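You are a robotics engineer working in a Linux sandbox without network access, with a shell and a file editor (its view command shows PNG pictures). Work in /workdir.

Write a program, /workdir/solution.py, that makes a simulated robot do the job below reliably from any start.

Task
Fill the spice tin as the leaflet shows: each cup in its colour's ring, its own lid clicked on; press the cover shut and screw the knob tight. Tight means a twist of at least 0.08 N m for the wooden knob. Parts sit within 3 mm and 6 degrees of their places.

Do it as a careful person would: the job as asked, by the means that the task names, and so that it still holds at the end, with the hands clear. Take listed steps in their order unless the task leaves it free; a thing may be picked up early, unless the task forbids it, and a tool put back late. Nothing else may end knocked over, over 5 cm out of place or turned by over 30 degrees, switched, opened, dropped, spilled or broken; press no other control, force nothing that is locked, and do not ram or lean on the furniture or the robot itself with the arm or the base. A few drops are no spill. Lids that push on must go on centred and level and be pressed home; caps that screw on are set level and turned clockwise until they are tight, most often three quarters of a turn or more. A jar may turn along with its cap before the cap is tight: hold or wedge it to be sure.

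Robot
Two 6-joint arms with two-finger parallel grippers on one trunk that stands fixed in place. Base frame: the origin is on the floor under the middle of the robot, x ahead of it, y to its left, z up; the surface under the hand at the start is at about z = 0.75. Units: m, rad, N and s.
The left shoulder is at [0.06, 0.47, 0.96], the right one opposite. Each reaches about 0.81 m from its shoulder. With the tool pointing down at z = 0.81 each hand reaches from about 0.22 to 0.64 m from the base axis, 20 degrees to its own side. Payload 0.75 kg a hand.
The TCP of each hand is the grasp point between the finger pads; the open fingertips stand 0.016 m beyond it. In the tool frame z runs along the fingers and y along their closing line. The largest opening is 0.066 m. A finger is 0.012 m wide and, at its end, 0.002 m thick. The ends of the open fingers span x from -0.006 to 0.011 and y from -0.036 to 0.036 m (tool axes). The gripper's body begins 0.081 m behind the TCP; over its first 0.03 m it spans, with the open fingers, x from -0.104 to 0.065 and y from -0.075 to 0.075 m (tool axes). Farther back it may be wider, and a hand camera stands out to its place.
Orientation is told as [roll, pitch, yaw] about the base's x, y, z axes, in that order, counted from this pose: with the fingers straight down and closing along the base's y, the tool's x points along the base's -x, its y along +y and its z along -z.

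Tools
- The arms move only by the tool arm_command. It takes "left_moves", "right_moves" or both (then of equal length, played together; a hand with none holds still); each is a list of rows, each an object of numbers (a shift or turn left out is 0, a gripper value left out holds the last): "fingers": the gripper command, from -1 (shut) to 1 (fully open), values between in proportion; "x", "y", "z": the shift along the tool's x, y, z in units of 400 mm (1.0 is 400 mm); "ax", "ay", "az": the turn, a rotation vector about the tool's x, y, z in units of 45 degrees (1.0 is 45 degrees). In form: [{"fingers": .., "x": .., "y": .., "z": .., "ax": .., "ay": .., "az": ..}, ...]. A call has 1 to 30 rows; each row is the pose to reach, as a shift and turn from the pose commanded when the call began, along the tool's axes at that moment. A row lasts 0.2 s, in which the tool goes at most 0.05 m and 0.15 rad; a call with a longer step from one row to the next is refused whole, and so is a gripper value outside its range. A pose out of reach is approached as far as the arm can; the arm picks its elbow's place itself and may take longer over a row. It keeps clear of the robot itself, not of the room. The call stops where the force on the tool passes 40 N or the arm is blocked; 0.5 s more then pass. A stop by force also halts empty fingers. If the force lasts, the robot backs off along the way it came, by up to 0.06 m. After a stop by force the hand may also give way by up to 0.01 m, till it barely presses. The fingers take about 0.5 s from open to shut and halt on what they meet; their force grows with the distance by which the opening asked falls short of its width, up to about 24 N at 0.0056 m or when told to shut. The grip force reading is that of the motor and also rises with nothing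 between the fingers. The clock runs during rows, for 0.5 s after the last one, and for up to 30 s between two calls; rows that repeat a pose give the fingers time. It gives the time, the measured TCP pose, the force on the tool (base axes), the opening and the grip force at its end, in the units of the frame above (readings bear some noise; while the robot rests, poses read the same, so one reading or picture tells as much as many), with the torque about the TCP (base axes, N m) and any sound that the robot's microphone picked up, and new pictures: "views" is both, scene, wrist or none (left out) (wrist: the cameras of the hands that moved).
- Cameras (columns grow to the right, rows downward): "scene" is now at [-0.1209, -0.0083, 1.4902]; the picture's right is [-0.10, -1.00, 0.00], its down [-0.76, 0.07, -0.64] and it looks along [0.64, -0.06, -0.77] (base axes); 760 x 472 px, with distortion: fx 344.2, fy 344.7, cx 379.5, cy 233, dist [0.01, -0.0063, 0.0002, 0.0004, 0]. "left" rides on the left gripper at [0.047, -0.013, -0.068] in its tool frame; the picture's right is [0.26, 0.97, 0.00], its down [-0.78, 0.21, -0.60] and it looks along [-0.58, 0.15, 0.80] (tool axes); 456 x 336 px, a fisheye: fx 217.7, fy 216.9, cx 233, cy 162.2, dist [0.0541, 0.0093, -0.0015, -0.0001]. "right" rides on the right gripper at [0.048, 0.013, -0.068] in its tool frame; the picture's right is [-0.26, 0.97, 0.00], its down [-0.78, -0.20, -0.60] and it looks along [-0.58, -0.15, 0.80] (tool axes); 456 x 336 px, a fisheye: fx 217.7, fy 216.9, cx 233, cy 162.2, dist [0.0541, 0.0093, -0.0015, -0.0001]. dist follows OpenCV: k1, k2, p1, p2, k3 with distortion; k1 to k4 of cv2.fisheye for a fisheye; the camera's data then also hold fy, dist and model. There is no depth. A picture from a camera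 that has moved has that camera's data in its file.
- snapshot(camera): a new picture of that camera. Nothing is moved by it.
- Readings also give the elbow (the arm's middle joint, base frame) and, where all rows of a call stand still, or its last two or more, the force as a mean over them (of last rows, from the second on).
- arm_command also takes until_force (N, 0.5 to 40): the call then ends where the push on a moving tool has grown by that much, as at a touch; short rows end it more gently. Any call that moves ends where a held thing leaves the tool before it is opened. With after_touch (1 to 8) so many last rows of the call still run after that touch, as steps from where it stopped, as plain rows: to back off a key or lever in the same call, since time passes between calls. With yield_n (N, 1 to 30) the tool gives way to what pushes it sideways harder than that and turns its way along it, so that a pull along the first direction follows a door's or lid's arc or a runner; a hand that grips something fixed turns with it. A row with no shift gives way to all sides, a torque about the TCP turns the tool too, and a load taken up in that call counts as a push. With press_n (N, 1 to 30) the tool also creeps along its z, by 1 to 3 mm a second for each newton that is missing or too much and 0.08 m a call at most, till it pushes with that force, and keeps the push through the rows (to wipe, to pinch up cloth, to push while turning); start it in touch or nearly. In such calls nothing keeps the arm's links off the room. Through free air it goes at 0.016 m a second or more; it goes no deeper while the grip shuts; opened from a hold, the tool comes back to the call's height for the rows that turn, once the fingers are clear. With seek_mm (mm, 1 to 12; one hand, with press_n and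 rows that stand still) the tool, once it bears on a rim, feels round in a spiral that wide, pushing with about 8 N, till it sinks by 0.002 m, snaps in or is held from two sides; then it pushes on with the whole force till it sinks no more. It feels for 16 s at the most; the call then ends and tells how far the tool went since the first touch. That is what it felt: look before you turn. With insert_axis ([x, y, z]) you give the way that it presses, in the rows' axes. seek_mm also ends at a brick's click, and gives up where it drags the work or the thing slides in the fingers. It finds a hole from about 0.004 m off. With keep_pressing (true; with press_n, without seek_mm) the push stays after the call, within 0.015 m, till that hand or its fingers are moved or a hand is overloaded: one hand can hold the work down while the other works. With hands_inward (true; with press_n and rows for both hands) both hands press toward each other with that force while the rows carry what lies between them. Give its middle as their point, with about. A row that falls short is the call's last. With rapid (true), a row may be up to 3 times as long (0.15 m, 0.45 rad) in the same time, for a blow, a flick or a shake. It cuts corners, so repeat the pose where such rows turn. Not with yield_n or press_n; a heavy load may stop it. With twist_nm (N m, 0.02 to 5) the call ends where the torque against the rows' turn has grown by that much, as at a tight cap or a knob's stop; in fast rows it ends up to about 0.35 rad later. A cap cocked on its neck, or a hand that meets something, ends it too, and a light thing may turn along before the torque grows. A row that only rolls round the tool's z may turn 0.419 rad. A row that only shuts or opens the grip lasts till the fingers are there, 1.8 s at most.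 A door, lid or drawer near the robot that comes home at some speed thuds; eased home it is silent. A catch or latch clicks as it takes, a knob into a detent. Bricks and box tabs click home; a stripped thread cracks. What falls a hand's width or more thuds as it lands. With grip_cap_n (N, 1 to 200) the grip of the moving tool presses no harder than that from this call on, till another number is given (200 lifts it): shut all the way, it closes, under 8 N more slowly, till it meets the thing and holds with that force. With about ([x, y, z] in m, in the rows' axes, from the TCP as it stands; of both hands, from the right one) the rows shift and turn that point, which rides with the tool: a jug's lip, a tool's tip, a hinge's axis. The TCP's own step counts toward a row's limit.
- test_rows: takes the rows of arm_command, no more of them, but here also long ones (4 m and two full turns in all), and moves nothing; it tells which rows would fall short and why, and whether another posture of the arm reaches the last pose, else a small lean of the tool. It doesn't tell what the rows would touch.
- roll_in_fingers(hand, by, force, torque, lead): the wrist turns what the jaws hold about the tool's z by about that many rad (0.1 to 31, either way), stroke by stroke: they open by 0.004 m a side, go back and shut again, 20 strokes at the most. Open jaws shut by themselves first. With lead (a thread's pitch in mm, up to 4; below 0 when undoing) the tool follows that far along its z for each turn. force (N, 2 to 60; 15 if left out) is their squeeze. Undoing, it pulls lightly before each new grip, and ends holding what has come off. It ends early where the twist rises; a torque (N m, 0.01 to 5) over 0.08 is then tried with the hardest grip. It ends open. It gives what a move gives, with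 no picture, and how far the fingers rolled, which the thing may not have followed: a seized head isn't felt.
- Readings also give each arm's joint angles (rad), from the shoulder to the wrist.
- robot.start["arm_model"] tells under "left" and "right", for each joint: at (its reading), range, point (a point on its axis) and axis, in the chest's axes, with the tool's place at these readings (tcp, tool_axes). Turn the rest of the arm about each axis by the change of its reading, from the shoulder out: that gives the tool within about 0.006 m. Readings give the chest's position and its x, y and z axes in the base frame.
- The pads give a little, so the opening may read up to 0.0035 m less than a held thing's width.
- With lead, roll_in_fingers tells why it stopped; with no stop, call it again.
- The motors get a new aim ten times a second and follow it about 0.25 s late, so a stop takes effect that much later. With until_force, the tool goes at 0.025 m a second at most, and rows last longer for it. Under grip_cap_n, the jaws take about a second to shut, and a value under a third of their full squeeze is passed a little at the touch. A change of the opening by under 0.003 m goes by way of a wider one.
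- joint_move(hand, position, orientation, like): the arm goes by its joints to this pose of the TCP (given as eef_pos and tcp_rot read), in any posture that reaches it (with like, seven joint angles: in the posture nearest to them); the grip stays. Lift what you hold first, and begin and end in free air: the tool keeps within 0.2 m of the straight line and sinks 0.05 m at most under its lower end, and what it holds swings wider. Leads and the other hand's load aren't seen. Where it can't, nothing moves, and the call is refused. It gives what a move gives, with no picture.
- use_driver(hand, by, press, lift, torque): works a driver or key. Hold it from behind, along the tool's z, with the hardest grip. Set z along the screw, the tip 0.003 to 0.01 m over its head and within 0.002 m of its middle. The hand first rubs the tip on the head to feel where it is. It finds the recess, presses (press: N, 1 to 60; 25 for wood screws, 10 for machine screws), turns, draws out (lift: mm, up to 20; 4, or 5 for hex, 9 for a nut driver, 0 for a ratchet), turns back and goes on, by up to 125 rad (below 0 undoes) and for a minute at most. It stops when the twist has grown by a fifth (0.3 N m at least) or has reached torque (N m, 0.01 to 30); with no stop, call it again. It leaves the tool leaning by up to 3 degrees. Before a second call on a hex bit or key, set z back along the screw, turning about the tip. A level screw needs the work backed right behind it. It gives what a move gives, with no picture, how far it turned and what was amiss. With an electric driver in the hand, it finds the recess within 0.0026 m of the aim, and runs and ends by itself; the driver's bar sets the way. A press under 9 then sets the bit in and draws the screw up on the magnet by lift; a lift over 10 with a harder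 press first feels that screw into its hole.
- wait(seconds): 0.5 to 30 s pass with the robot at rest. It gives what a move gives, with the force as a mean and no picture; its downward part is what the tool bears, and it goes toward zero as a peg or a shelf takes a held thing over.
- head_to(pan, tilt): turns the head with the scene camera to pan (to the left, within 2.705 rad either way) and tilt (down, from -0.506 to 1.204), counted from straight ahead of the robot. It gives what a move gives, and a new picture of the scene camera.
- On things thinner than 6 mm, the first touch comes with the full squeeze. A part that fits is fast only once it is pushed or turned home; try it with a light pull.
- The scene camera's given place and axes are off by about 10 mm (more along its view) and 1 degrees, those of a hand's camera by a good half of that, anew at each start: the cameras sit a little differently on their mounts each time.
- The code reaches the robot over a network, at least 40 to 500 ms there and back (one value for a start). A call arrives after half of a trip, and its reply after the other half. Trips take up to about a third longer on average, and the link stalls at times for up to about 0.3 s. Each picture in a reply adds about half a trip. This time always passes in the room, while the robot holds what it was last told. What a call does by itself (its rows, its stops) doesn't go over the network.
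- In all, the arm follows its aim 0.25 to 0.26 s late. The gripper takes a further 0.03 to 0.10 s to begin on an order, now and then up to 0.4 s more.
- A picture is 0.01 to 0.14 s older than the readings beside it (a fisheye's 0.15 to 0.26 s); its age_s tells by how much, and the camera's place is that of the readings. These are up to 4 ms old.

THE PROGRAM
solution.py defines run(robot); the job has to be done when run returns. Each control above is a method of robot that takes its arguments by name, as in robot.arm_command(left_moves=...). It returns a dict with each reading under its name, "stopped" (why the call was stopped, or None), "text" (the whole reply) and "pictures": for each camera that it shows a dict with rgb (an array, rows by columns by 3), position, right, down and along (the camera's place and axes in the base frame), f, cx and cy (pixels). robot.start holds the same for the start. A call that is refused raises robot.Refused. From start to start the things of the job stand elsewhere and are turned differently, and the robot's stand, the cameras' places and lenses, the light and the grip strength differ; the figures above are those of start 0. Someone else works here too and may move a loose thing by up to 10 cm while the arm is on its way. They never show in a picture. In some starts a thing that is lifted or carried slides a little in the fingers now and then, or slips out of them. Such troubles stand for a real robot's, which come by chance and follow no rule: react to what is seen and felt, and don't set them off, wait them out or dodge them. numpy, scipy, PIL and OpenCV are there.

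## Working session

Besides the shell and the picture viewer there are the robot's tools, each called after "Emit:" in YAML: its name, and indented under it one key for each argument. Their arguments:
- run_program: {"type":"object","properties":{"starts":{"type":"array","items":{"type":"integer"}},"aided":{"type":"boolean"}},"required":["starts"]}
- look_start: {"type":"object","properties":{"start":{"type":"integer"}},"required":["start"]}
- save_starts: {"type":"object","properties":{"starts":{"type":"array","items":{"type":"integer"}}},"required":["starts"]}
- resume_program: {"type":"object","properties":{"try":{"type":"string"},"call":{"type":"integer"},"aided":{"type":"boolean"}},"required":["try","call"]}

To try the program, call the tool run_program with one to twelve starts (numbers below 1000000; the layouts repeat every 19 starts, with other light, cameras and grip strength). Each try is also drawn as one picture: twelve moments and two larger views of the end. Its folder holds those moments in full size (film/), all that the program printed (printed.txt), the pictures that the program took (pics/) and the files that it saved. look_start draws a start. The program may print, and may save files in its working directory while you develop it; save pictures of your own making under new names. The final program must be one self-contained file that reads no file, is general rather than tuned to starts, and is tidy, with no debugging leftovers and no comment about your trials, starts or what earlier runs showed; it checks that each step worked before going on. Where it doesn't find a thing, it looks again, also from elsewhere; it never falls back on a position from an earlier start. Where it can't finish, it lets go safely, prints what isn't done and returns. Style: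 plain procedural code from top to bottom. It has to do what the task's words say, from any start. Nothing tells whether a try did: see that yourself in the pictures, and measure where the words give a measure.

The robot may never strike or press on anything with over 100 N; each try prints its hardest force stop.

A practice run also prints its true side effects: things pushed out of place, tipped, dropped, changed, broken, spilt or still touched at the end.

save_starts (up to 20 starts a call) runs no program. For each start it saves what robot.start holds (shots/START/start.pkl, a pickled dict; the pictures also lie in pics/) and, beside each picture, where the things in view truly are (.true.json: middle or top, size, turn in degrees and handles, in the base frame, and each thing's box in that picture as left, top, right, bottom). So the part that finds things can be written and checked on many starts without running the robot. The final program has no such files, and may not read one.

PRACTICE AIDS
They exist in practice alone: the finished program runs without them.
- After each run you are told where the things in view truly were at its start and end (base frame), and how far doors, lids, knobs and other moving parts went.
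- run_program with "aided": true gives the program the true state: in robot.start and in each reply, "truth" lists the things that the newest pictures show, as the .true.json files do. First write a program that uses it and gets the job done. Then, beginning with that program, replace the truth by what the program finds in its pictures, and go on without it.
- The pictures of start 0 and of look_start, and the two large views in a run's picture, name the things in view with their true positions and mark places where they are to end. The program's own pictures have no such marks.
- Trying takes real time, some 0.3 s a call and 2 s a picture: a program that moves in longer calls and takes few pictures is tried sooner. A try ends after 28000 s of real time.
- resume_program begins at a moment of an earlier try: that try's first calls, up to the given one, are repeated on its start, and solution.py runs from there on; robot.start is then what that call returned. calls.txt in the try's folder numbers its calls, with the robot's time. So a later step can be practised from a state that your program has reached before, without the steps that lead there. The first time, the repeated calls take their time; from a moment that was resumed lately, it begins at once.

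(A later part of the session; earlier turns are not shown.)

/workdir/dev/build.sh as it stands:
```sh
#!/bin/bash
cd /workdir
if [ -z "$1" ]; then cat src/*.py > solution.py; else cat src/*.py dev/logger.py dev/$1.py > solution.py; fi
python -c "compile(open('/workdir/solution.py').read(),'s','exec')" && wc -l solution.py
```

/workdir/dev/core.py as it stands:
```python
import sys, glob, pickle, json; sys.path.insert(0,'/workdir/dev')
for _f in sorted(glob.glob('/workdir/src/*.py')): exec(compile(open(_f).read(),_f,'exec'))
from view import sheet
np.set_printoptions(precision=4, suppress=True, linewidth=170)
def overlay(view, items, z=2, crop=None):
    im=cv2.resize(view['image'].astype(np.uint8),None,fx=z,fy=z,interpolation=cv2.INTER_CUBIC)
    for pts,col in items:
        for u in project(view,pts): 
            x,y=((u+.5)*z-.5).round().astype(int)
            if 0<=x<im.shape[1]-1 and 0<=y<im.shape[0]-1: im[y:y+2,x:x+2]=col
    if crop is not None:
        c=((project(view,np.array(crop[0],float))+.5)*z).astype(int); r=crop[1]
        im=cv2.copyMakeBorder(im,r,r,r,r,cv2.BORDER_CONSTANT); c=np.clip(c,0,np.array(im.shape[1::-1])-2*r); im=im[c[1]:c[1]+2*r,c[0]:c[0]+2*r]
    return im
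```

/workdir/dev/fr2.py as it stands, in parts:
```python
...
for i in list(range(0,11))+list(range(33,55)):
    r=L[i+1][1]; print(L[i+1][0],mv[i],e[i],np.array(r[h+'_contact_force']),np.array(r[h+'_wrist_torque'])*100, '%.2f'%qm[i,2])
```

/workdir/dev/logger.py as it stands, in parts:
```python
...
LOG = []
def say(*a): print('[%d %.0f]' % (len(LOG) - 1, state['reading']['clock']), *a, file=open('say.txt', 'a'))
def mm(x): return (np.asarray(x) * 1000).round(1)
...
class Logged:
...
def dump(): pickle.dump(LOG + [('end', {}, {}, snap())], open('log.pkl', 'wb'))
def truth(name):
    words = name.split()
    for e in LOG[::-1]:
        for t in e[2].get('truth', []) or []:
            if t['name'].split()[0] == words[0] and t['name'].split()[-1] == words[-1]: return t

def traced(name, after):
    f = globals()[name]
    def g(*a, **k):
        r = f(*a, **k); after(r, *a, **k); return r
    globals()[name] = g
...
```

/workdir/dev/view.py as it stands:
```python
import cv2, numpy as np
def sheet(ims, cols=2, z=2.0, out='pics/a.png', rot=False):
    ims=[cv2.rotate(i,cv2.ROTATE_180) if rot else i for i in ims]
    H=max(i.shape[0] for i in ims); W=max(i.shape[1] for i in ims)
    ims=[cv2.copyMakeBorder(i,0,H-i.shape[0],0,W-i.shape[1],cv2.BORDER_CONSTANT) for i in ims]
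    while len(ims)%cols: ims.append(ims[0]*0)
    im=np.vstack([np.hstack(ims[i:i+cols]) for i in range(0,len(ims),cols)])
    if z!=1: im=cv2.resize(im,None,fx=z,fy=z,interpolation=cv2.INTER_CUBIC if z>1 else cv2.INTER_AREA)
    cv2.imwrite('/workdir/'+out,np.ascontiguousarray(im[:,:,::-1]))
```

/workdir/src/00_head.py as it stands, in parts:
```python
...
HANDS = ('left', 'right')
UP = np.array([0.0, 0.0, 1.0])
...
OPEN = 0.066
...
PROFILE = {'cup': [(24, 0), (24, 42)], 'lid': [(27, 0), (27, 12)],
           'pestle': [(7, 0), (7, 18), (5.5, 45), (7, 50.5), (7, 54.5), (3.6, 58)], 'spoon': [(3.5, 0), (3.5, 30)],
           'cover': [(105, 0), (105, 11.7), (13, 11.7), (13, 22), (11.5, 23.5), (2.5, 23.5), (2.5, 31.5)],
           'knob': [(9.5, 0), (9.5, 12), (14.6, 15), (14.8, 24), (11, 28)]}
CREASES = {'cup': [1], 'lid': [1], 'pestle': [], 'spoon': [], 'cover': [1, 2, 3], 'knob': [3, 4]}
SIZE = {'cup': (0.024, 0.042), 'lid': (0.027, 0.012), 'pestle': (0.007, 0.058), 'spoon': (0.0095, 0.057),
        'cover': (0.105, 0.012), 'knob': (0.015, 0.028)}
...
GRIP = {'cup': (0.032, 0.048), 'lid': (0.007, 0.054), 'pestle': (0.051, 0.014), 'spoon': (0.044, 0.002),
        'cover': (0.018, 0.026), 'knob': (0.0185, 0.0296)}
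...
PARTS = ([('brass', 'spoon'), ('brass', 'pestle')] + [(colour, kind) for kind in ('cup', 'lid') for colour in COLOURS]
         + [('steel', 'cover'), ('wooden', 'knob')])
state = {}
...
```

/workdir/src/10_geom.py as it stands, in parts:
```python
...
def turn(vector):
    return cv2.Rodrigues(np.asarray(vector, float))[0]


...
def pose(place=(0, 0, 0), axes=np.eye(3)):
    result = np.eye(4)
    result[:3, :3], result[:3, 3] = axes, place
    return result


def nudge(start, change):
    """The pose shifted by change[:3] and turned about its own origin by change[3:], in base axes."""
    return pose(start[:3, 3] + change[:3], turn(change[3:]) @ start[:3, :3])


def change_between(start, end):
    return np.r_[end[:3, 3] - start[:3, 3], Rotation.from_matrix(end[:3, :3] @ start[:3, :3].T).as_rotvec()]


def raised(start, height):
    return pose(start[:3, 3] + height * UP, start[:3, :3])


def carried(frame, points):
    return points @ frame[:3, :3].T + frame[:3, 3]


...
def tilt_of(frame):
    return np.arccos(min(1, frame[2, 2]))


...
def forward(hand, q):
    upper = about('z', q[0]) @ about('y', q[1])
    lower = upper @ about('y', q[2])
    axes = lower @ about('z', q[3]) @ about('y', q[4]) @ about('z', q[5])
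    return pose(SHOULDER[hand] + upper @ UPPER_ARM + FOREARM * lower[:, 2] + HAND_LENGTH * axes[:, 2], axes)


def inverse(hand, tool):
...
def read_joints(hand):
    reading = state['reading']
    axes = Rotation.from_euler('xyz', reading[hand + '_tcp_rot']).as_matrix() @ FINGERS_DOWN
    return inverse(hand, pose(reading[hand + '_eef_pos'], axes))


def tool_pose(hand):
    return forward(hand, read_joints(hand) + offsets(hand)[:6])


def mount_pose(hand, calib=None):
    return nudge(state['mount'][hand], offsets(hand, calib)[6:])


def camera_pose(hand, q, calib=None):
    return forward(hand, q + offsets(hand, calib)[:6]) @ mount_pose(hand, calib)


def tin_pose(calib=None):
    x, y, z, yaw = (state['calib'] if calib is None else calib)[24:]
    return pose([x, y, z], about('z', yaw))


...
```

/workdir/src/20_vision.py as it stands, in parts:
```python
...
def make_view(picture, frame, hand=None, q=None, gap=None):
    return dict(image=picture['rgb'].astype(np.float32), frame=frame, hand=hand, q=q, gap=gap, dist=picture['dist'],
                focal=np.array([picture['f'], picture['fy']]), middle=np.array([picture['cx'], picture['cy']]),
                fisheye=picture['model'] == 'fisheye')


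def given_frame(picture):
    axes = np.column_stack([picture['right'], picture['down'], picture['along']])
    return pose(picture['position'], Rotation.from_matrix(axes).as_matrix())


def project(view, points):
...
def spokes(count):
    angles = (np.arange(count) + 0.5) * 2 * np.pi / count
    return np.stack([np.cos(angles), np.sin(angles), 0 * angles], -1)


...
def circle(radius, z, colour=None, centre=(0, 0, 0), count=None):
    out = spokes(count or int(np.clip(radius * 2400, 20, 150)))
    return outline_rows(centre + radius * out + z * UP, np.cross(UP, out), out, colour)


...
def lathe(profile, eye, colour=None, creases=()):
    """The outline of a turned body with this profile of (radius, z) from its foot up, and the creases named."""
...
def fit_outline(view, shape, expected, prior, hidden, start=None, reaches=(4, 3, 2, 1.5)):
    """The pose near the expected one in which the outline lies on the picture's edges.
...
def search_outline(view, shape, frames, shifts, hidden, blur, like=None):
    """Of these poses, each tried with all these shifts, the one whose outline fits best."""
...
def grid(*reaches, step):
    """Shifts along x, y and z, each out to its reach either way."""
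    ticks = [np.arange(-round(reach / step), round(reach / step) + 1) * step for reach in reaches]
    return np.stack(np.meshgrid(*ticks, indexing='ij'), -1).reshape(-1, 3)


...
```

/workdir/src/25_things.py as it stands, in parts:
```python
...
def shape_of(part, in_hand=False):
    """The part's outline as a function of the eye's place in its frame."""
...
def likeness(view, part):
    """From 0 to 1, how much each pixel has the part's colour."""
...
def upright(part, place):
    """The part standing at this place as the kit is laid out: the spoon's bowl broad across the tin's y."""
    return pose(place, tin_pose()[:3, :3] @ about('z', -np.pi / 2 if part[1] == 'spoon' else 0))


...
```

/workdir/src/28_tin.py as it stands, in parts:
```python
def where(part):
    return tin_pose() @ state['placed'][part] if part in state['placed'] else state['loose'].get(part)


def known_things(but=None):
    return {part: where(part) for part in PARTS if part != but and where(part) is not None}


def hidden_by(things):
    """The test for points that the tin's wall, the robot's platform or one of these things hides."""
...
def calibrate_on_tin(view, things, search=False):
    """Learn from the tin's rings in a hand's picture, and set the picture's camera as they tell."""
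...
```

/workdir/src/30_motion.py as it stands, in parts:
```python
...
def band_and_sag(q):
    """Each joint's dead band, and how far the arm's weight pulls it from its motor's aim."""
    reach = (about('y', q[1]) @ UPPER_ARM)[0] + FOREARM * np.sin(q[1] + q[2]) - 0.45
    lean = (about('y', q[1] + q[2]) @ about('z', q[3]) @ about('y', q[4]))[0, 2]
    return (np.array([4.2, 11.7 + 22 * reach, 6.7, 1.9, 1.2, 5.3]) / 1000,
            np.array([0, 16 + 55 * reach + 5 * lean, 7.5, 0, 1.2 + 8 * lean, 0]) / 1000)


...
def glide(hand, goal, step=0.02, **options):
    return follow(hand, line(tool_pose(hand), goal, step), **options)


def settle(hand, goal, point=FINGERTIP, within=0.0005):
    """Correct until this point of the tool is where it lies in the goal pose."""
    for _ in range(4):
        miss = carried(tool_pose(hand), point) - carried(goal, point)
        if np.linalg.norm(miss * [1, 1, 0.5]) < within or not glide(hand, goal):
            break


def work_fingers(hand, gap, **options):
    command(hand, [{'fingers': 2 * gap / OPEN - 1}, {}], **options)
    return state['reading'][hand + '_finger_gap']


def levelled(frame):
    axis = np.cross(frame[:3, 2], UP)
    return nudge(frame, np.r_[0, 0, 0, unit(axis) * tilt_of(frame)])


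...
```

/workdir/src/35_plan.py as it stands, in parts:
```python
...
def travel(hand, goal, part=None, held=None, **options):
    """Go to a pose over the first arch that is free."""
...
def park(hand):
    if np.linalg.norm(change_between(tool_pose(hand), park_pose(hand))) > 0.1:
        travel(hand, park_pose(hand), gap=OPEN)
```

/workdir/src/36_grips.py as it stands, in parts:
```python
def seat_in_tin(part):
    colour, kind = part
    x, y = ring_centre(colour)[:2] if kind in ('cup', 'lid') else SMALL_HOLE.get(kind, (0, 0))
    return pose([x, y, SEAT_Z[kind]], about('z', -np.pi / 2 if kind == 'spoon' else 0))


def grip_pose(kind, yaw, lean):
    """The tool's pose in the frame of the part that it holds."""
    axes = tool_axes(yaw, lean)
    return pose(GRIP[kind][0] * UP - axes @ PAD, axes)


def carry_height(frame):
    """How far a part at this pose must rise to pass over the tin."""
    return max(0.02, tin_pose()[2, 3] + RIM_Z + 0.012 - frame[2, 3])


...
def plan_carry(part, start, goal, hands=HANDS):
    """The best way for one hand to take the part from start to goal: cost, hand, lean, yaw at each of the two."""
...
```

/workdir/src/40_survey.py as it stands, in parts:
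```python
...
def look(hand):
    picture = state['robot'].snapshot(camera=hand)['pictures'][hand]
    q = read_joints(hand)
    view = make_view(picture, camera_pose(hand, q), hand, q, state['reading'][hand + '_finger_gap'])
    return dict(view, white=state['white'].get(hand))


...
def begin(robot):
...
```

```bash
cd /workdir && cat > src/50_handle.py <<'E'


# ---------------------------------------------------------------- taking and leaving things

def spread_in(axes, place, angles):
    """A covariance of poses, given by its standard deviations along and about these axes."""
    both = np.kron(np.eye(2), axes)
    return both @ np.diag(np.r_[place, angles] ** 2) @ both.T


def locate(view, part, expected, reach):
    """The part's pose as the picture shows it within reach of the expected one, or None."""
    shape, hidden, like = shape_of(part), hidden_by(known_things(part)), likeness(view, part)
    tilts = [np.zeros(3)] + list(0.2 * spokes(6)) * (part[1] in ('cup', 'lid'))
    prior = spread_in(np.eye(3), [0.01, 0.01, 0.003], [0.1, 0.1, 0.1] if len(tilts) > 1 else [0.03, 0.03, 0.1])
    centre = search_outline(view, shape, [expected], grid(reach, reach, 0, step=0.002), hidden, 1.5, like)
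    fits = []
    for tilt in tilts:
        start = search_outline(view, shape, [nudge(levelled(centre), np.r_[0, 0, 0, tilt])],
                               grid(0.009, 0.009, 0, step=0.0015), hidden, 1.2, like)
        fits.append(fit_outline(view, shape, levelled(centre), prior, hidden, start))
    seen, _, share, count = max(fits, key=lambda fit: fit[2])
    state['fit'] = (share, count, seen)
    return seen if share > 0.5 and count > 15 else None


def see_in_hand(view, part, held):
    """The held part's pose as the picture shows it, or None."""
    tool = view['frame'] @ np.linalg.inv(mount_pose(view['hand']))
    shape, expected = shape_of(part, in_hand=True), tool @ held
    hidden = hidden_by({other: at for other, at in known_things(part).items() if other[0] != part[0]})
    prior = spread_in(tool[:3, :3], [0.004, 0.002, 0.004], [0.04, 0.1, 0.05])
    start = search_outline(view, shape, [expected], grid(0.006, 0.002, 0.006, step=0.001) @ tool[:3, :3].T, hidden, 1.2)
    seen, _, share, count = fit_outline(view, shape, expected, prior, hidden, start)
    state['fit'] = (share, count, seen)
    return seen if share > 0.5 and count > 15 else None


def see_held(hand, part):
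    """Update how the part lies in the hand; gives its pose, tied to the tin where that is in view."""
    view = look(hand)
    seen = see_in_hand(view, part, state['held'])
    if seen is None:
        return None
    in_camera = np.linalg.inv(view['frame']) @ seen
    calibrate_on_tin(view, {**known_things(part), part: seen})
    state['held'] = mount_pose(hand) @ in_camera
    return view['frame'] @ in_camera


def take(hand, part, yaw, lean):
    kind = part[1]
    grip, gap = grip_pose(kind, yaw, lean), min(OPEN, GRIP[kind][1] + 0.014)
    park(HANDS[1 - HANDS.index(hand)])
    travel(hand, raised(where(part) @ grip, 0.05), gap=OPEN)
    view = look(hand)
    seen = locate(view, part, where(part), 0.02)
    if seen is None:
        return False
    state['loose'][part] = seen
    glide(hand, seen @ pose([0, 0, 0.02]) @ grip, gap=gap)
    glide(hand, seen @ grip, 0.01)
    settle(hand, seen @ grip, within=0.001)
    state['held'] = np.linalg.inv(tool_pose(hand)) @ seen
    work_fingers(hand, 0)
    glide(hand, raised(tool_pose(hand), carry_height(seen)))
    del state['loose'][part]
    return see_held(hand, part) is not None


def steer(hand, seen, goal, step=0.01, **options):
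    """Move the held part from where it is seen to the goal, whatever its turn about its own axis."""
    goal = pose(goal[:3, 3], goal[:3, :3] @ levelled(np.linalg.inv(goal) @ seen)[:3, :3])
    return glide(hand, goal @ np.linalg.inv(seen) @ tool_pose(hand), step, **options)


def bring(hand, part, goal, yaw, lean, height):
    nominal = goal @ grip_pose(part[1], yaw, lean)
    frame = pose(goal[:3, 3], levelled(nominal @ state['held'])[:3, :3])
    travel(hand, raised(frame, carry_height(goal)) @ np.linalg.inv(state['held']), part, state['held'])
    seen = see_held(hand, part)
    for _ in range(4):
        steer(hand, seen, raised(goal, height))
        seen = see_held(hand, part)
        if np.linalg.norm((seen - goal)[:2, 3]) < 0.0004 and tilt_of(seen) < 0.02:
            break
    return seen
E
cat >> dev/logger.py <<'E'
SHOTS = []
def shot(view, part, frame, in_hand=False):
    rows = shape_of(part, in_hand)(carried(np.linalg.inv(frame), view['frame'][:3, 3]))
    im = cv2.resize((255 * (view['image'] / 255) ** 0.8).astype(np.uint8), None, fx=2, fy=2, interpolation=cv2.INTER_CUBIC)
    for u in project(view, carried(frame, rows[:, :3])):
        x, y = ((u + .5) * 2 - .5).round().astype(int)
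        if 0 <= x < im.shape[1] - 1 and 0 <= y < im.shape[0] - 1: im[y:y + 2, x:x + 2] = (255, 0, 255)
    im = im[::-1, ::-1].copy(); cv2.putText(im, '%d %s' % (len(LOG) - 1, ' '.join(part)), (10, 30), 0, 1, (255, 255, 0), 2)
    cv2.imwrite('o%04d.jpg' % (len(LOG) - 1), im[:, :, ::-1])
def rel(part, seen):
    r = np.linalg.inv(tin_pose() @ seat_in_tin(part)) @ seen
    return 'seat', mm(r[:3, 3]), 'tilt', mm(r[:2, 2])
def _loc(r, view, part, expected, *a, **k):
    share, count, seen = state['fit']; shot(view, part, seen); t = truth(' '.join(part))
    say('  locate', part, r is not None, '%.2f' % share, count, 'moved', mm(seen[:3, 3] - expected[:3, 3]), 'tilt', mm(seen[:2, 2]),
        *(('vs truth', mm(carried(seen, SIZE[part[1]][1] / 2 * UP) - t['centre']), t.get('tilt')) if t else ()))
traced('locate', _loc)
def _inh(r, view, part, held):
    share, count, seen = state['fit']; shot(view, part, seen, True)
    tool = view['frame'] @ np.linalg.inv(mount_pose(view['hand']))
    say('  in hand', r is not None, '%.2f' % share, count, 'slid', mm(change_between(held, np.linalg.inv(tool) @ seen)), 'gap', mm(view['gap']))
traced('see_in_hand', _inh)
traced('see_held', lambda r, hand, part: r is not None and say('  held', *rel(part, r)))
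def rd(hand):
    r = state['reading']; return 'tool', mm(tool_pose(hand)[:3, 3]), 'F', r.get(hand + '_mean force', r[hand + '_contact_force']), 'T', r[hand + '_wrist_torque'], 'gap', mm(r[hand + '_finger_gap']), 'grip', r[hand + '_grasp_force']
def resume(robot, run, call):
    L = pickle.load(open('/workdir/runs/%s/log.pkl' % run, 'rb'))
    state.update(L[call + 1][3]); state['reading'] = [e[2] for e in L[:call + 1] if 'left_eef_pos' in e[2]][-1]
    state['robot'] = Logged(robot); LOG[:] = L[:call + 1]
def from_truth():
    for p in PARTS:
        t = truth(' '.join(p))
        if t: state['loose'][p] = upright(p, np.r_[t['centre'][:2], 0.758])
E
cat > dev/e9.py <<'E'
def run(robot):
    try:
        begin(Logged(robot)); from_truth(); say('known', len(state['loose']))
        for part in (('black', 'cup'), ('black', 'lid')):
            goal = tin_pose() @ seat_in_tin(part)
            cost, hand, lean, y0, y1 = plan_carry(part, where(part), goal)
            say(part, cost, hand, lean, y0, y1)
            take(hand, part, y0, lean); say(*rd(hand))
            seen = bring(hand, part, goal, y1, lean, 0.020 if part[1] == 'cup' else 0.013)
            t0 = tool_pose(hand); say(*rd(hand))
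            for k in range(1, 8):
                glide(hand, raised(t0, -0.004 * k), 0.01, touching=False); say(k, *rd(hand)); see_held(hand, part)
            work_fingers(hand, GRIP[part[1]][1] + 0.006)
            glide(hand, raised(tool_pose(hand), 0.06), gap=None); work_fingers(hand, OPEN)
            view = look(hand); calibrate_on_tin(view, {**known_things(), part: goal}); seen = locate(view, part, goal, 0.004); say(*rel(part, seen))
            state['placed'][part] = seat_in_tin(part)
    finally:
        dump()
E
dev/build.sh e9
```

```text
1107 solution.py
```

Emit:
run_program:
  starts: [1]
  aided: true

```text
start 1: the program crashed; ended at 129 s after 81 calls; force stops 0; side effects: spice pepper lid is still touched; picture: runs/012_start1/film.png
truly, at the start (base frame, m): green spice cup middle [0.31, 0.261, 0.779], turned -139.0 degrees; brown spice cup middle [0.435, 0.419, 0.777], turned 111.0 degrees; yellow spice cup middle [0.39, 0.16, 0.779], turned -90.0 degrees; red spice cup middle [0.23, 0.16, 0.779], turned -90.0 degrees; blue spice cup middle [0.39, 0.34, 0.779], turned -90.0 degrees; orange spice cup middle [0.307, 0.189, 0.779], turned -90.0 degrees; black spice cup middle [0.39, 0.25, 0.779], turned -90.0 degrees; brass spice spoon middle [0.47, 0.34, 0.786], turned -90.0 degrees; brass pestle middle [0.47, 0.16, 0.787], turned -90.0 degrees; green cup lid middle [0.23, -0.23, 0.764], turned -90.0 degrees; brown cup lid middle [0.23, 0.25, 0.764], turned -90.0 degrees; yellow cup lid middle [0.23, -0.39, 0.764], turned -90.0 degrees; red cup lid middle [0.23, -0.31, 0.764], turned -90.0 degrees; blue cup lid middle [0.288, 0.39, 0.764], turned 75.0 degrees; orange cup lid middle [0.23, -0.15, 0.764], turned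 -90.0 degrees; black cup lid middle [0.457, 0.222, 0.764], turned 8.0 degrees
truly, at the end (base frame, m): green spice cup middle [0.31, 0.261, 0.779], turned -139.0 degrees; brown spice cup middle [0.435, 0.419, 0.777], turned 111.0 degrees; yellow spice cup middle [0.39, 0.16, 0.779], turned -90.0 degrees; red spice cup middle [0.23, 0.16, 0.779], turned -90.0 degrees; blue spice cup middle [0.39, 0.34, 0.779], turned -90.0 degrees; orange spice cup middle [0.307, 0.189, 0.779], turned -90.0 degrees; black spice cup middle [0.349, -0.01, 0.783], turned 9.0 degrees; brass spice spoon middle [0.47, 0.34, 0.786], turned -90.0 degrees; brass pestle middle [0.47, 0.16, 0.787], turned -90.0 degrees; green cup lid middle [0.23, -0.23, 0.764], turned -90.0 degrees; brown cup lid middle [0.23, 0.25, 0.764], turned -90.0 degrees; yellow cup lid middle [0.23, -0.39, 0.764], turned -90.0 degrees; red cup lid middle [0.23, -0.31, 0.764], turned -90.0 degrees; blue cup lid middle [0.288, 0.39, 0.764], turned 75.0 degrees; orange cup lid middle [0.23, -0.15, 0.764], turned -90.0 degrees; black cup lid middle [0.351, -0.012, 0.818], turned 167.0 degrees
Traceback (most recent call last):
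  File "solution.py", line 1098, in run
    seen = bring(hand, part, goal, y1, lean, 0.020 if part[1] == 'cup' else 0.013)
  File "solution.py", line 1020, in bring
    if np.linalg.norm((seen - goal)[:2, 3]) < 0.0004 and tilt_of(seen) < 0.02:
                       ~~~~~^~~~~~
TypeError: unsupported operand type(s) for -: 'NoneType' and 'float'
```

```bash
cd /workdir && d=$(ls -d runs/* | tail -1); tail -n +30 $d/say.txt; cat $d/printed.txt
```

```text
[32 67] known 16
[32 67] ('black', 'cup') 0.09505964166466352 left 0 -0.5235987755982988 1.1780972450961724
[33 71]  travel left [0.392 0.249 0.852] room 36.0 err [-0.8 -3.1  0.4 -4.9 -1.6 -3.5]
[34 71]   locate ('black', 'cup') True 0.84 81 moved [ 1.5 -3.7 -2.4] tilt [-5.9  0.2] vs truth [ 1.4 -3.7 -2.4] 0
[41 79]   in hand True 0.96 71 slid [ 0.3 -0.3 -0.2 -3.6 -0.8  0. ] gap 46.9
[41 79]   tin left True 0.89 50 [ 0.4  0.3 -1.   0.9 -0.5  0. ]
[41 79]   held seat [ 39.7 259.   73.4] tilt [-3.4 -3.8]
[41 79] tool [392.2 245.1 879.2] F [-0.1, 0.6, -4.8] T [0.01, -0.1, -0.03] gap 46.9 grip 33.1
[42 85]  travel left [ 0.35 -0.01  0.88] room 24.7 err [ 0.1  2.5  0.3  2.5  0.3 -5.3]
[43 85]   in hand True 0.68 51 slid [ -0.5   0.2   0.5 -32.3 -43.7  -1.4] gap 46.9
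[43 85]   tin left True 0.96 227 [-0.2 -1.4  0.1 -0.5  0.7 -0.8]
[43 85]   held seat [ 0.2  4.5 73.7] tilt [ 12.5 -55.6]
[45 87]   in hand True 0.60 45 slid [-0.6  0.4  1.7 27.1 26.1  0.6] gap 46.9
[45 87]   tin left True 0.76 182 [-0.3 -0.9  0.   1.1 -1.6  0.1]
[45 87]   held seat [ 0.2 -1.  21.6] tilt [-15.5  39.6]
[47 88]   in hand True 0.51 38 slid [ 0.6 -0.3 -0.3  8.3 13.5  0.1] gap 46.9
[47 88]   tin left True 0.75 174 [-0.1 -0.9 -0.1  0.2 -0.9 -0.6]
[47 88]   held seat [ 1.8  0.5 21.2] tilt [-1.9 15.8]
[49 90]   in hand True 0.57 43 slid [-0.  -0.4  0.  11.   5.8  0. ] gap 46.9
[49 90]   tin left True 0.74 175 [-0.1 -0.8 -0.1  0.2 -1.  -0.5]
[49 90]   held seat [-0.4  0.8 22.3] tilt [-11.4  11.1]
[49 90] tool [350.3 -11.3 829.7] F [-5.7, 11.6, 0.5] T [-0.1, 0.02, -0.03] gap 46.9 grip 33.2
[50 91] 1 tool [349.2 -10.8 824.8] F [-3.0, 6.1, 0.9] T [-0.09, 0.0, -0.09] gap 46.9 grip 32.6
[51 91]   in hand True 0.67 50 slid [ 2.6 -2.  -2.4 28.4 36.5 -1.2] gap 46.9
[51 91]   tin left True 0.74 171 [-0.3 -0.5 -0.2  0.1 -0.7 -1.3]
[51 91]   held seat [-0.3 -1.9 19.8] tilt [-23.9  55.5]
[52 92] 2 tool [351.2 -12.5 823.5] F [-5.9, 10.8, 0.5] T [0.07, 0.11, 0.1] gap 46.9 grip 33.1
[53 92]   in hand False 0.41 31 slid [  4.9  -1.6  -5.5  15.2 -42.3  -0.4] gap 46.9
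[54 93] 3 tool [349.9 -11.6 818.5] F [-2.5, 5.1, 0.4] T [-0.04, -0.08, 0.06] gap 46.9 grip 33.4
[55 93]   in hand True 0.58 44 slid [ -2.3   0.3   2.2  37.9 -12.3  -1.7] gap 46.9
[55 93]   tin left True 0.72 164 [-0.1 -0.6 -0.   0.2 -0.  -0.4]
[55 93]   held seat [ 0.5 -0.3 11.3] tilt [-59.7  53.5]
[56 94] 4 tool [351.7 -11.3 814.5] F [1.5, -1.3, 1.7] T [0.11, 0.03, 0.07] gap 46.9 grip 33.1
[57 94]   in hand True 0.61 47 slid [ -1.2   0.8   1.  -15.3 -18.2  -0.1] gap 46.9
[57 94]   tin left True 0.71 162 [-0.2 -0.4 -0.   0.6  0.4 -1.4]
[57 94]   held seat [2.2 1.1 6.3] tilt [-57.7  38.6]
[58 96] 5 tool [351.5 -11.3 811.8] F [0.3, 1.7, 3.1] T [0.12, 0.11, -0.01] gap 46.9 grip 32.7
[59 96]   in hand False 0.49 37 slid [ 0.3 -0.1 -0.2  2.3  5.5  0. ] gap 46.9
[60 97] 6 tool [350.9 -11.4 807.9] F [-5.5, 11.7, 1.2] T [0.16, -0.04, 0.08] gap 46.9 grip 32.9
[61 97]   in hand True 0.53 40 slid [ -1.8   0.6   0.9 -25.6 -45.5  -2. ] gap 46.9
[61 97]   tin left True 0.70 159 [-0.3 -0.6 -0.7  0.5  0.  -1. ]
[61 97]   held seat [ 1.8  3.1 -0.4] tilt [-54.7 -13.4]
[62 98] 7 tool [350.6 -11.2 803.3] F [-1.8, 7.0, 2.0] T [-0.01, -0.18, -0.1] gap 46.9 grip 32.8
[63 98]   in hand True 0.60 45 slid [-2.1 -0.1  1.8 -3.4 21.   0.1] gap 46.9
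[63 98]   tin left True 0.68 155 [-0.2 -0.7  0.1  0.1  0.9 -0.6]
[63 98]   held seat [ 2.   5.3 -7.6] tilt [-40.7   4.6]
[67 102]   tin left True 0.88 278 [ 0.3 -0.1  0.1  0.2 -0.2 -0.2]
[67 102]   locate ('black', 'cup') True 0.64 63 moved [-1.3 -5.9 -3.1] tilt [100.6 127.9] vs truth [ 1.3 -5.8 -2.1] 0
[67 102] seat [-2.2 -5.2 -1.5] tilt [ 99.8 128.5]
[67 102] ('black', 'lid') 0.06647774277010685 left 0 -1.5707963267948966 1.1780972450961724
[69 112]  travel left [0.457 0.22  0.827] room 24.4 err [-0.9 -2.7 -3.   1.8  3.2 -8.8]
[70 112]   locate ('black', 'lid') True 0.92 91 moved [ 2. -4. -5.] tilt [-1.1 17.6] vs truth [ 2.  -3.9 -5. ] 0
[76 118]   in hand True 0.88 66 slid [ 0.3  0.9 -1.5 -5.8  3.   0.1] gap 51.9
[76 118]   tin left True 1.00 30 [ 0.  -0.   0.1 -0.1 -0.1 -0.1]
[76 118]   held seat [106.4 232.3  40.3] tilt [-6.4 12.3]
[76 118] tool [457.7 216.2 853. ] F [2.2, -0.4, -4.4] T [-0.06, -0.02, -0.08] gap 51.9 grip 33.4
[78 128]  travel left [ 0.351 -0.011  0.854] room 22.1 err [ 3.6  0.6  0.7  0.1 -4.3  6.6]
[79 128]   in hand True 0.65 49 slid [ 0.1 -0.1 -0.2 -0.9 -3.2  0. ] gap 51.9
[79 128]   tin left True 0.76 168 [ 0.1 -0.6  0.3 -0.  -0.4 -0. ]
[79 128]   held seat [ 3.7  1.1 41.5] tilt [-4.2 -3.5]
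[81 129]   in hand False 0.37 29 slid [ -2.1   2.2  -5.2 -21.7  14.3  -0.2] gap 51.9
Traceback (most recent call last):
  File "solution.py", line 1098, in run
    seen = bring(hand, part, goal, y1, lean, 0.020 if part[1] == 'cup' else 0.013)
  File "solution.py", line 1020, in bring
    if np.linalg.norm((seen - goal)[:2, 3]) < 0.0004 and tilt_of(seen) < 0.02:
                       ~~~~~^~~~~~
TypeError: unsupported operand type(s) for -: 'NoneType' and 'float'
```

```bash
cd /workdir && cat > dev/os.py <<'E'
import sys,glob,cv2; sys.path.insert(0,'/workdir/dev')
from view import sheet
d=glob.glob('/workdir/runs/%s*'%sys.argv[1])[0]
ims=[cv2.imread('%s/o%04d.jpg'%(d,int(n)))[:,:,::-1] for n in sys.argv[2:]]
sheet(ims,2 if len(ims)<5 else 3,0.75 if len(ims)<5 else 0.55)
E
python dev/os.py 012 34 41 49 67 79 81
```

```text
(no output)
```

View /workdir/pics/a.png

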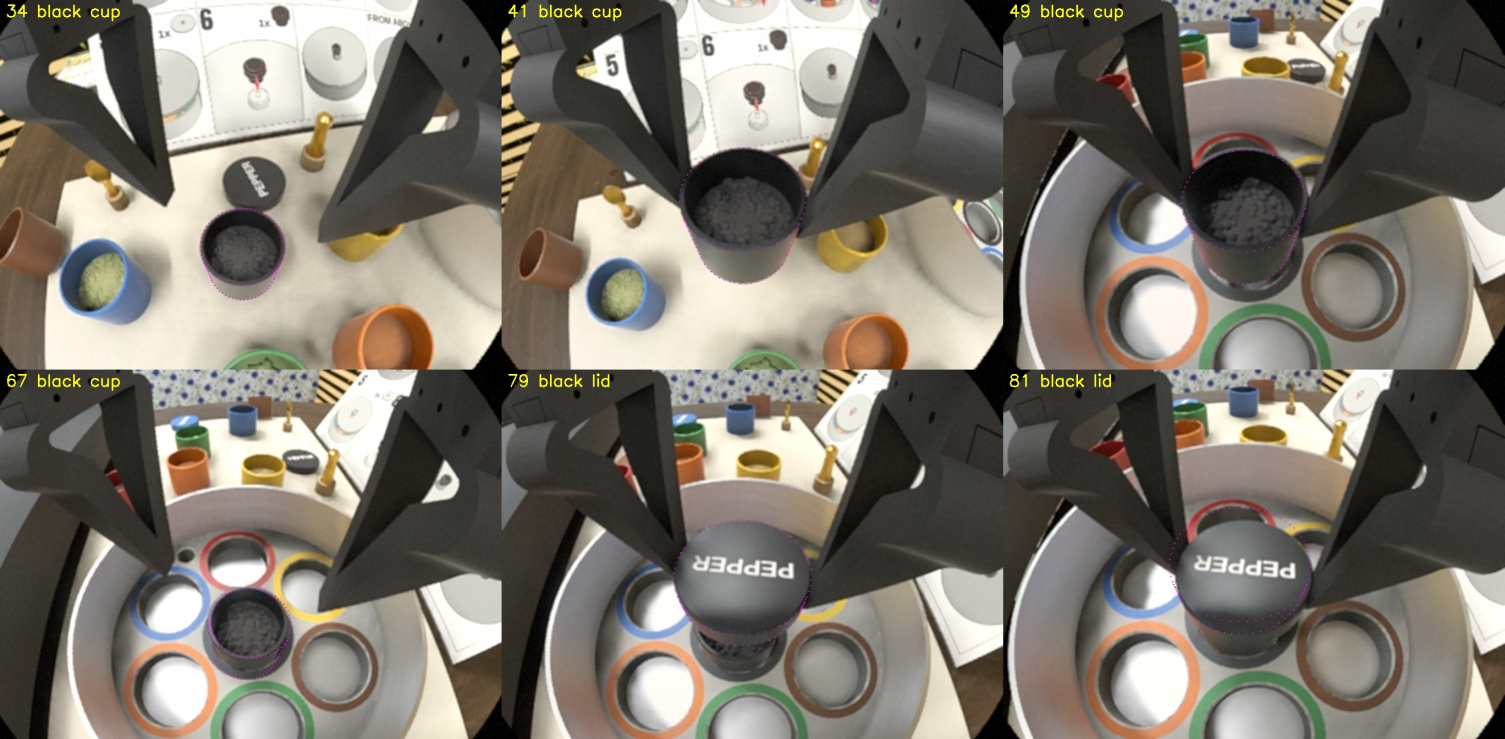

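```bash
cd /workdir && cat > dev/lg.py <<'E'
exec(open('/workdir/dev/core.py').read())
def load(run): return pickle.load(open(glob.glob('/workdir/runs/%s*/log.pkl'%run)[0],'rb'))
def at(L,n):
    """restore the state before call n (a snapshot) and give its view"""
    import copy
    state.update(copy.deepcopy(L[n][3])); state['reading']=[e[2] for e in L[:n] if 'left_eef_pos' in e[2]][-1]
    h=L[n][1]['camera']
    if h=='scene': p=L[n][2]['pictures'][h]; return make_view(p,given_frame(p))
    q=read_joints(h); v=make_view(L[n][2]['pictures'][h],camera_pose(h,q),h,q,state['reading'][h+'_finger_gap']); v['white']=state['white'].get(h); return v
def gam(v,g=.6): return dict(v,image=255*(v['image']/255)**g)
def mm(x): return (np.asarray(x)*1000).round(1)
E
cat > dev/t1.py <<'E'
exec(open('/workdir/dev/lg.py').read())
L=load('012'); ims=[]
for n,ref,part in ((41,43,('black','cup')),(43,43,('black','cup')),(49,43,('black','cup')),(76,79,('black','lid')),(79,79,('black','lid')),(81,79,('black','lid'))):
    v=at(L,n); F=tool_pose('left')@L[ref][3]['held']
    rows=shape_of(part,True)(carried(np.linalg.inv(F),v['frame'][:3,3]))
    ims.append(overlay(gam(v),[(carried(F,rows[::2,:3]),(255,0,255))],3,(F[:3,3]+UP*SIZE[part[1]][1]*.6,250))[::-1,::-1])
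sheet(ims,3,1)
E
python dev/t1.py
```

```text
(no output)
```

View /workdir/pics/a.png

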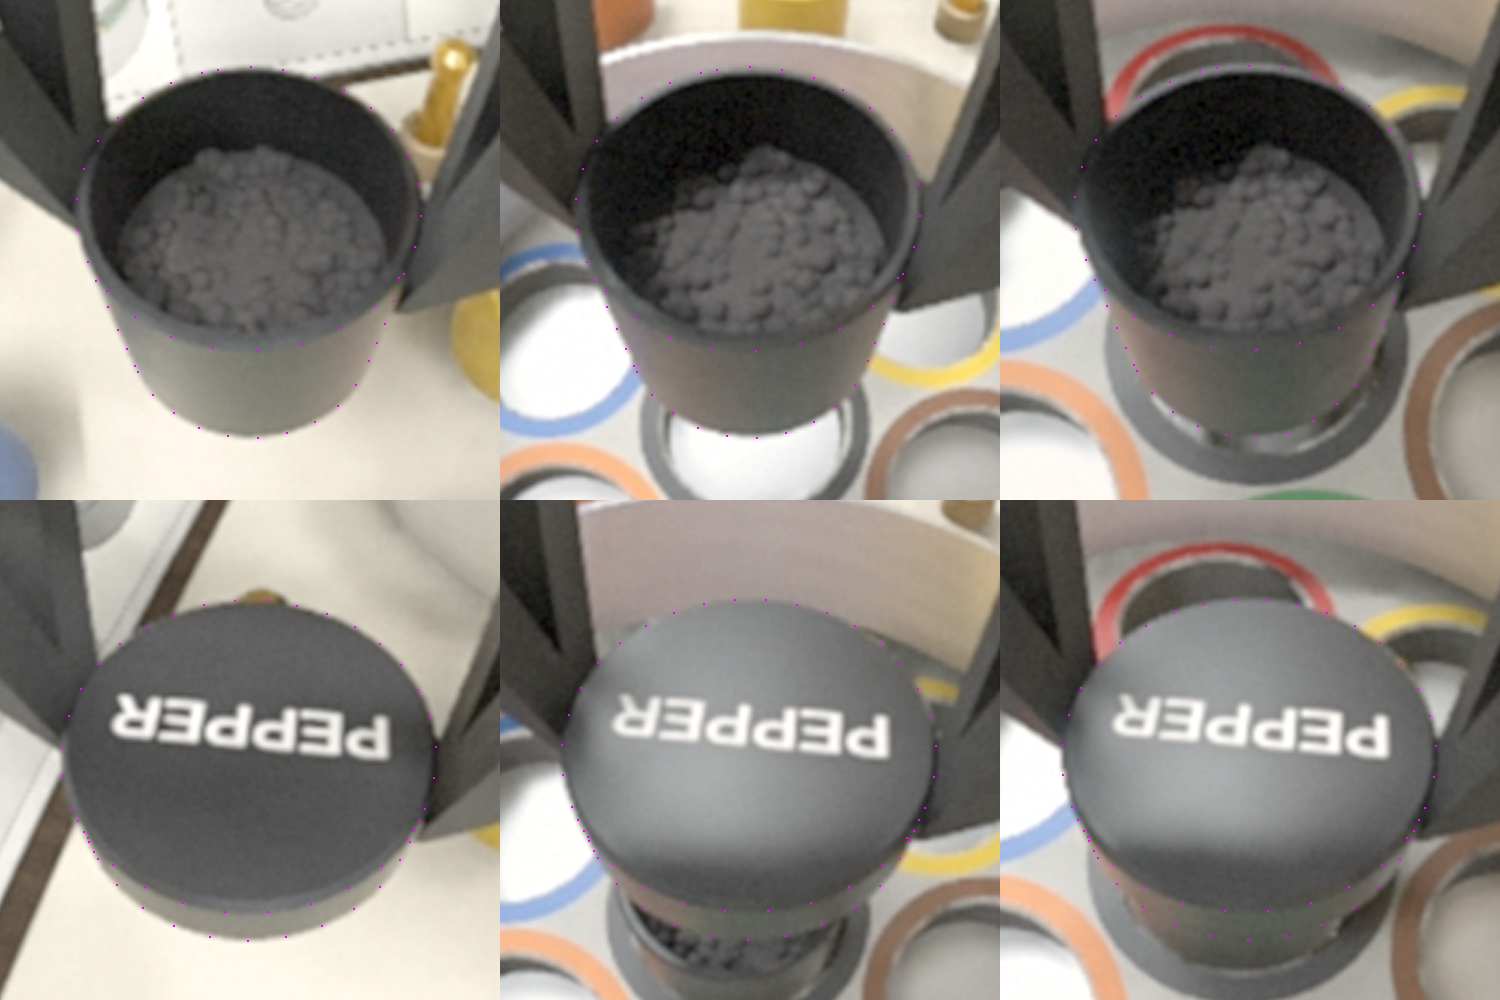

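```bash
cd /workdir && cat > dev/t2.py <<'E'
exec(open('/workdir/dev/lg.py').read())
L=load(sys.argv[1]); lo,hi=int(sys.argv[2]),int(sys.argv[3])
def rq(r,h): state['reading']=r; return read_joints(h)
cmd={h:forward(h,rq(L[0][2],h)-band_and_sag(rq(L[0][2],h))[1]) for h in HANDS}; last={h:rq(L[0][2],h) for h in HANDS}
np.set_printoptions(formatter={'float':lambda x:'%6.1f'%x})
for n,e in enumerate(L):
    if e[0]!='arm_command': continue
    for h in HANDS:
        if h+'_moves' in e[1]:
            r=e[1][h+'_moves'][-1]; a0=inverse(h,cmd[h])
            cmd[h]=cmd[h]@pose([.4*r.get(k,0) for k in 'xyz'],turn([np.pi/4*r.get(k,0) for k in('ax','ay','az')]))
            q=rq(e[2],h); a=inverse(h,cmd[h]); b,s=band_and_sag(q)
            if lo<=n<=hi: print(n,len(e[1][h+'_moves']),'daim',(a-a0)*1e3,'dq',(q-last[h])*1e3,'left',(a+s-q)*1e3)
            last[h]=q
print(b*1e3)
E
python dev/t2.py 012 33 82
```

```text
33 13 daim [ 617.4  332.2 -151.4   -6.6 -185.1  545.3] dq [ 605.0  329.3 -146.1   -6.6 -189.3  545.1] left [   7.0    8.9   -8.3    0.8    1.0    4.9]
35 3 daim [  -9.6   70.1   29.0    7.7  -92.6  -19.2] dq [   0.5   70.6   12.4    5.1  -85.9   -7.2] left [  -3.1    8.6    8.3    3.5   -5.7   -7.1]
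36 4 daim [  -1.4   42.4   16.1    3.0  -59.0   -2.5] dq [   0.2   46.4   12.0    2.1  -58.4   -3.1] left [  -4.7    4.5   12.3    4.4   -6.3   -6.5]
37 2 daim [  -1.7  -22.5    4.5    0.8   -0.7    0.7] dq [  -0.8   -0.1    7.6    1.6   -7.3   -6.1] left [  -5.6  -17.9    9.2    3.5    0.3    0.3]
38 2 daim [  -1.0   -1.0  -14.6   -4.1    8.6   15.8] dq [  -3.1   -3.7   -0.4   -0.2    5.9    9.2] left [  -3.5  -15.3   -5.0   -0.4    3.1    6.9]
39 2 daim [   0.0    0.0    0.0    0.0    0.0    0.0] dq [  -0.0   -0.4   -4.3   -0.2    4.7    0.2] left [  -3.4  -14.8   -0.7   -0.2   -1.6    6.7]
40 6 daim [   0.4 -158.2  -71.6   -0.7  232.2    0.6] dq [   0.2 -155.6  -67.9   -1.3  228.6    6.0] left [  -3.2  -17.4   -4.4    0.3    1.9    1.3]
42 27 daim [-432.8  562.6 -952.6    2.2  402.7 -2146.6] dq [-429.2  542.2 -945.3   -0.8  402.5 -2133.7] left [  -6.8   11.7  -11.7    3.3    2.1  -11.6]
44 7 daim [  11.4    6.5  179.1  -21.6 -231.9   18.8] dq [   2.2    7.2  159.8  -19.8 -225.9    4.7] left [   2.5   10.8    7.7    1.4   -3.4    2.5]
46 2 daim [ -10.7   37.5  -86.7   11.7   79.5  -16.0] dq [   1.1   42.5  -80.0    7.9   79.2    0.8] left [  -9.3    6.2    0.9    5.2   -3.5  -14.2]
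48 2 daim [  -5.8    9.2  -20.7    6.7   24.8   -7.6] dq [  -7.7    4.1  -12.1   10.0   19.0  -17.6] left [  -7.5   11.2   -7.6    1.9    2.2   -4.2]
50 2 daim [   0.6    2.7   16.8   -0.3  -11.5    0.8] dq [  -1.2    1.3   14.3    0.1  -15.6   -1.9] left [  -5.6   12.6   -5.1    1.5    6.3   -1.5]
52 2 daim [   8.6    6.7  -18.9    0.2   -2.2   11.2] dq [   0.6    8.8  -12.9    2.1   -0.7    1.2] left [   2.5   10.5  -11.1   -0.5    4.8    8.5]
54 2 daim [  -0.0    2.6   23.5   -5.5  -10.9   -0.6] dq [  -0.1   10.2   -2.5   -3.1    3.6    0.4] left [   2.5    2.9   14.9   -2.8   -9.7    7.6]
56 2 daim [  -0.1   -2.0   15.3    4.7  -22.8   -8.4] dq [   2.8    0.4   12.9    0.1  -22.0    1.2] left [  -0.4    0.4   17.3    1.8  -10.5   -2.1]
58 2 daim [ -10.5    5.5    5.7    1.0   -9.2   -0.9] dq [  -1.7   -1.8   12.5    3.7  -15.6   -2.1] left [  -9.2    7.6   10.6   -0.9   -4.0   -0.9]
60 2 daim [  -0.4   10.1  -15.0   -6.1   -2.2   10.3] dq [  -1.0    7.4   -0.8    0.0   -3.2    4.8] left [  -8.6   10.4   -3.7   -7.1   -3.1    4.7]
62 2 daim [   0.4    8.7   12.5   -2.2   -7.2  -14.2] dq [   0.7    6.5    3.2   -3.4   -8.2   -4.7] left [  -9.0   12.6    5.7   -5.9   -2.2   -4.7]
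64 2 daim [   0.0    0.0    0.0    0.0    0.0    0.0] dq [  -1.8    2.7    1.8   -7.8    2.6   -1.7] left [  -7.1    9.8    3.9    1.9   -4.8   -3.0]
65 4 daim [   0.2  -98.3  -75.6    3.7  141.6   -0.6] dq [   0.8  -76.7  -60.8   -1.0  134.0    0.3] left [  -7.8  -11.9  -10.9    6.5    2.8   -3.8]
66 2 daim [   0.0    0.0    0.0    0.0    0.0    0.0] dq [  -2.3   -1.2   -3.2    8.4    3.1   -1.4] left [  -5.4  -10.6   -7.7   -1.9   -0.2   -2.4]
68 30 daim [ 388.5 -342.9  702.6    3.1 -301.9 2705.6] dq [ 379.2 -370.0  703.8   -0.2 -300.0 2696.3] left [   3.8   10.4   -8.9    1.3   -2.4    6.9]
69 9 daim [  85.5  101.6  -64.3    0.6  -57.8  522.2] dq [  81.9  105.9  -70.1    3.3  -58.3  524.3] left [   7.5    7.4   -3.1   -1.4   -1.6    4.8]
71 3 daim [   7.3   68.0   22.9  -21.1  -89.8   12.9] dq [  10.6   67.3   10.3  -23.0  -87.6   13.7] left [   4.2    8.2    9.5    0.5   -3.8    3.9]
72 3 daim [ -10.7   30.1    9.8    8.5  -46.3  -13.6] dq [  -1.8   28.4   10.8    9.3  -43.1  -10.0] left [  -4.7    9.8    8.6   -0.3   -6.9    0.4]
73 2 daim [  -0.6    1.5   -0.8   -8.1   -3.2   16.3] dq [   1.2    1.8    0.2   -7.6   -3.6   21.8] left [  -6.5    9.6    7.6   -0.7   -6.5   -5.1]
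74 2 daim [   0.0    0.0    0.0    0.0    0.0    0.0] dq [  -2.6   -2.5    5.8   -1.8   -0.6   -3.5] left [  -3.9   12.0    1.7    1.1   -5.9   -1.6]
75 6 daim [   0.1 -172.9  -57.5    6.2  198.7  -14.9] dq [  -0.2 -146.3  -46.5    6.3  191.6   -9.7] left [  -3.5  -14.5   -9.3    1.0    1.2   -6.8]
77 30 daim [-402.9  255.8 -460.9   28.8  232.9 -2709.4] dq [-403.0  236.4 -466.4   26.5  234.4 -2710.7] left [  -3.4    8.8   -3.7    3.3   -0.3   -5.5]
78 9 daim [ -63.3  111.9 -179.2    1.6   70.7 -523.1] dq [ -59.8  108.5 -172.3    2.6   66.9 -522.2] left [  -7.0   13.4  -10.6    2.3    3.5   -6.5]
80 4 daim [  -3.7   28.8   51.2   -5.0  -75.2   -6.7] dq [  -4.4   31.6   35.6   -0.6  -70.3   -7.9] left [  -6.3   10.5    5.0   -2.1   -1.4   -5.2]
[   4.2   14.2    6.7    1.9    1.2    5.3]
```

```bash
cd /workdir && cat > dev/t3.py <<'E'
exec(open('/workdir/dev/lg.py').read())
L=load('012')
def shp(part,tint,inner):
    colour,kind=part
    def f(eye):
        rows=lathe(np.array(PROFILE[kind])/1000,eye,colour if tint else None,CREASES[kind])
        if inner and kind=='cup': rows=np.vstack([rows,circle(inner,0.042)])
        return rows
    return f
for tint,inner,g in ((1,0,1),(0,0,1),(0,0.022,1),(0,0.022,.7),(0,0,.7)):
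  print(tint,inner,g)
  for ns,ref,part in (((41,43,45,47,49,51,53,57),43,('black','cup')),((76,79,81),79,('black','lid'))):
    out=[]
    for n in ns:
        v=gam(at(L,n),g); tool=tool_pose('left'); F=tool@L[ref][3]['held']; shape=shp(part,tint,inner)
        prior=spread_in(tool[:3,:3],[0.004,0.002,0.004],[0.04,0.1,0.05])
        start=search_outline(v,shape,[F],grid(0.006,0.002,0.006,step=0.001)@tool[:3,:3].T,nothing_hidden,1.2)
        seen,_,share,c=fit_outline(v,shape,F,prior,nothing_hidden,start)
        d=change_between(F,seen)*1e3
        out.append('%.2f[%.1f %.1f %.1f|%d %d]'%(share,*d[:5]))
    print('  ',' '.join(out))
E
python dev/t3.py
```

```text
1 0 1
   0.96[0.0 0.0 -0.0|0 0] 0.68[0.0 0.5 -0.5|52 12] 0.54[0.3 0.9 -2.2|2 -13] 0.62[1.6 -1.1 -0.3|-21 -35] 0.59[0.4 0.6 -1.9|-5 -12] 0.68[1.2 -2.5 0.4|-49 -22] 0.64[1.3 -1.0 -0.4|-20 -25] 0.62[0.6 1.5 -2.6|2 -20]
   0.88[0.0 0.0 0.0|0 0] 0.65[0.0 -0.1 0.2|3 0] 0.36[-1.3 2.7 5.4|-2 24]
0 0 1
   0.96[0.0 0.0 -0.0|0 0] 0.85[0.1 0.3 -0.8|1 -3] 0.60[1.0 0.2 -1.5|1 -23] 0.63[0.8 0.0 -1.4|-6 -19] 0.65[0.6 0.3 -1.5|0 -12] 0.64[1.0 0.3 -1.5|0 -22] 0.66[0.8 0.0 -1.3|-4 -14] 0.59[1.2 1.1 -1.2|40 -10]
   0.92[0.0 -0.0 -0.0|-1 -2] 0.87[0.0 -0.1 0.2|2 0] 0.73[-0.1 -0.2 0.4|3 10]
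0 0.022 1
   0.70[0.0 0.0 -0.0|1 0] 0.63[0.1 -0.0 1.1|4 0] 0.81[0.7 -0.0 0.9|0 -14] 0.75[0.4 -0.3 1.1|-3 -7] 0.77[0.4 -0.0 0.9|0 -6] 0.71[0.4 -0.0 0.8|0 -6] 0.74[0.6 0.0 0.9|3 -10] 0.72[0.3 0.6 0.5|7 -4]
   0.92[0.0 -0.0 -0.0|-1 -2] 0.87[0.0 -0.1 0.2|2 0] 0.73[-0.1 -0.2 0.4|3 10]
0 0.022 0.7
   0.62[-0.3 0.0 2.1|3 -4] 0.69[0.1 0.1 0.8|4 1] 0.83[0.7 0.0 0.8|0 -14] 0.77[0.5 -0.2 0.9|-4 -8] 0.79[0.5 -0.0 0.8|0 -7] 0.72[0.5 0.0 0.8|0 -7] 0.77[0.6 0.1 0.8|2 -11] 0.71[0.5 0.6 0.4|9 -7]
   0.88[0.0 -0.1 -0.1|-1 -2] 0.88[0.0 -0.0 0.0|4 -1] 0.73[-0.1 -0.1 0.3|7 11]
0 0 0.7
   0.96[0.1 -0.0 -0.3|0 0] 0.78[0.0 0.7 -1.8|1 -2] 0.63[1.0 0.1 -1.6|-4 -23] 0.67[0.9 0.0 -1.6|-8 -21] 0.65[0.6 0.5 -1.8|0 -11] 0.68[0.8 0.6 -2.2|-10 -22] 0.67[0.8 0.0 -1.5|-8 -13] 0.65[0.9 1.4 -2.6|5 -23]
   0.88[0.0 -0.1 -0.1|-1 -2] 0.88[0.0 -0.0 0.0|4 -1] 0.73[-0.1 -0.1 0.3|7 11]
```

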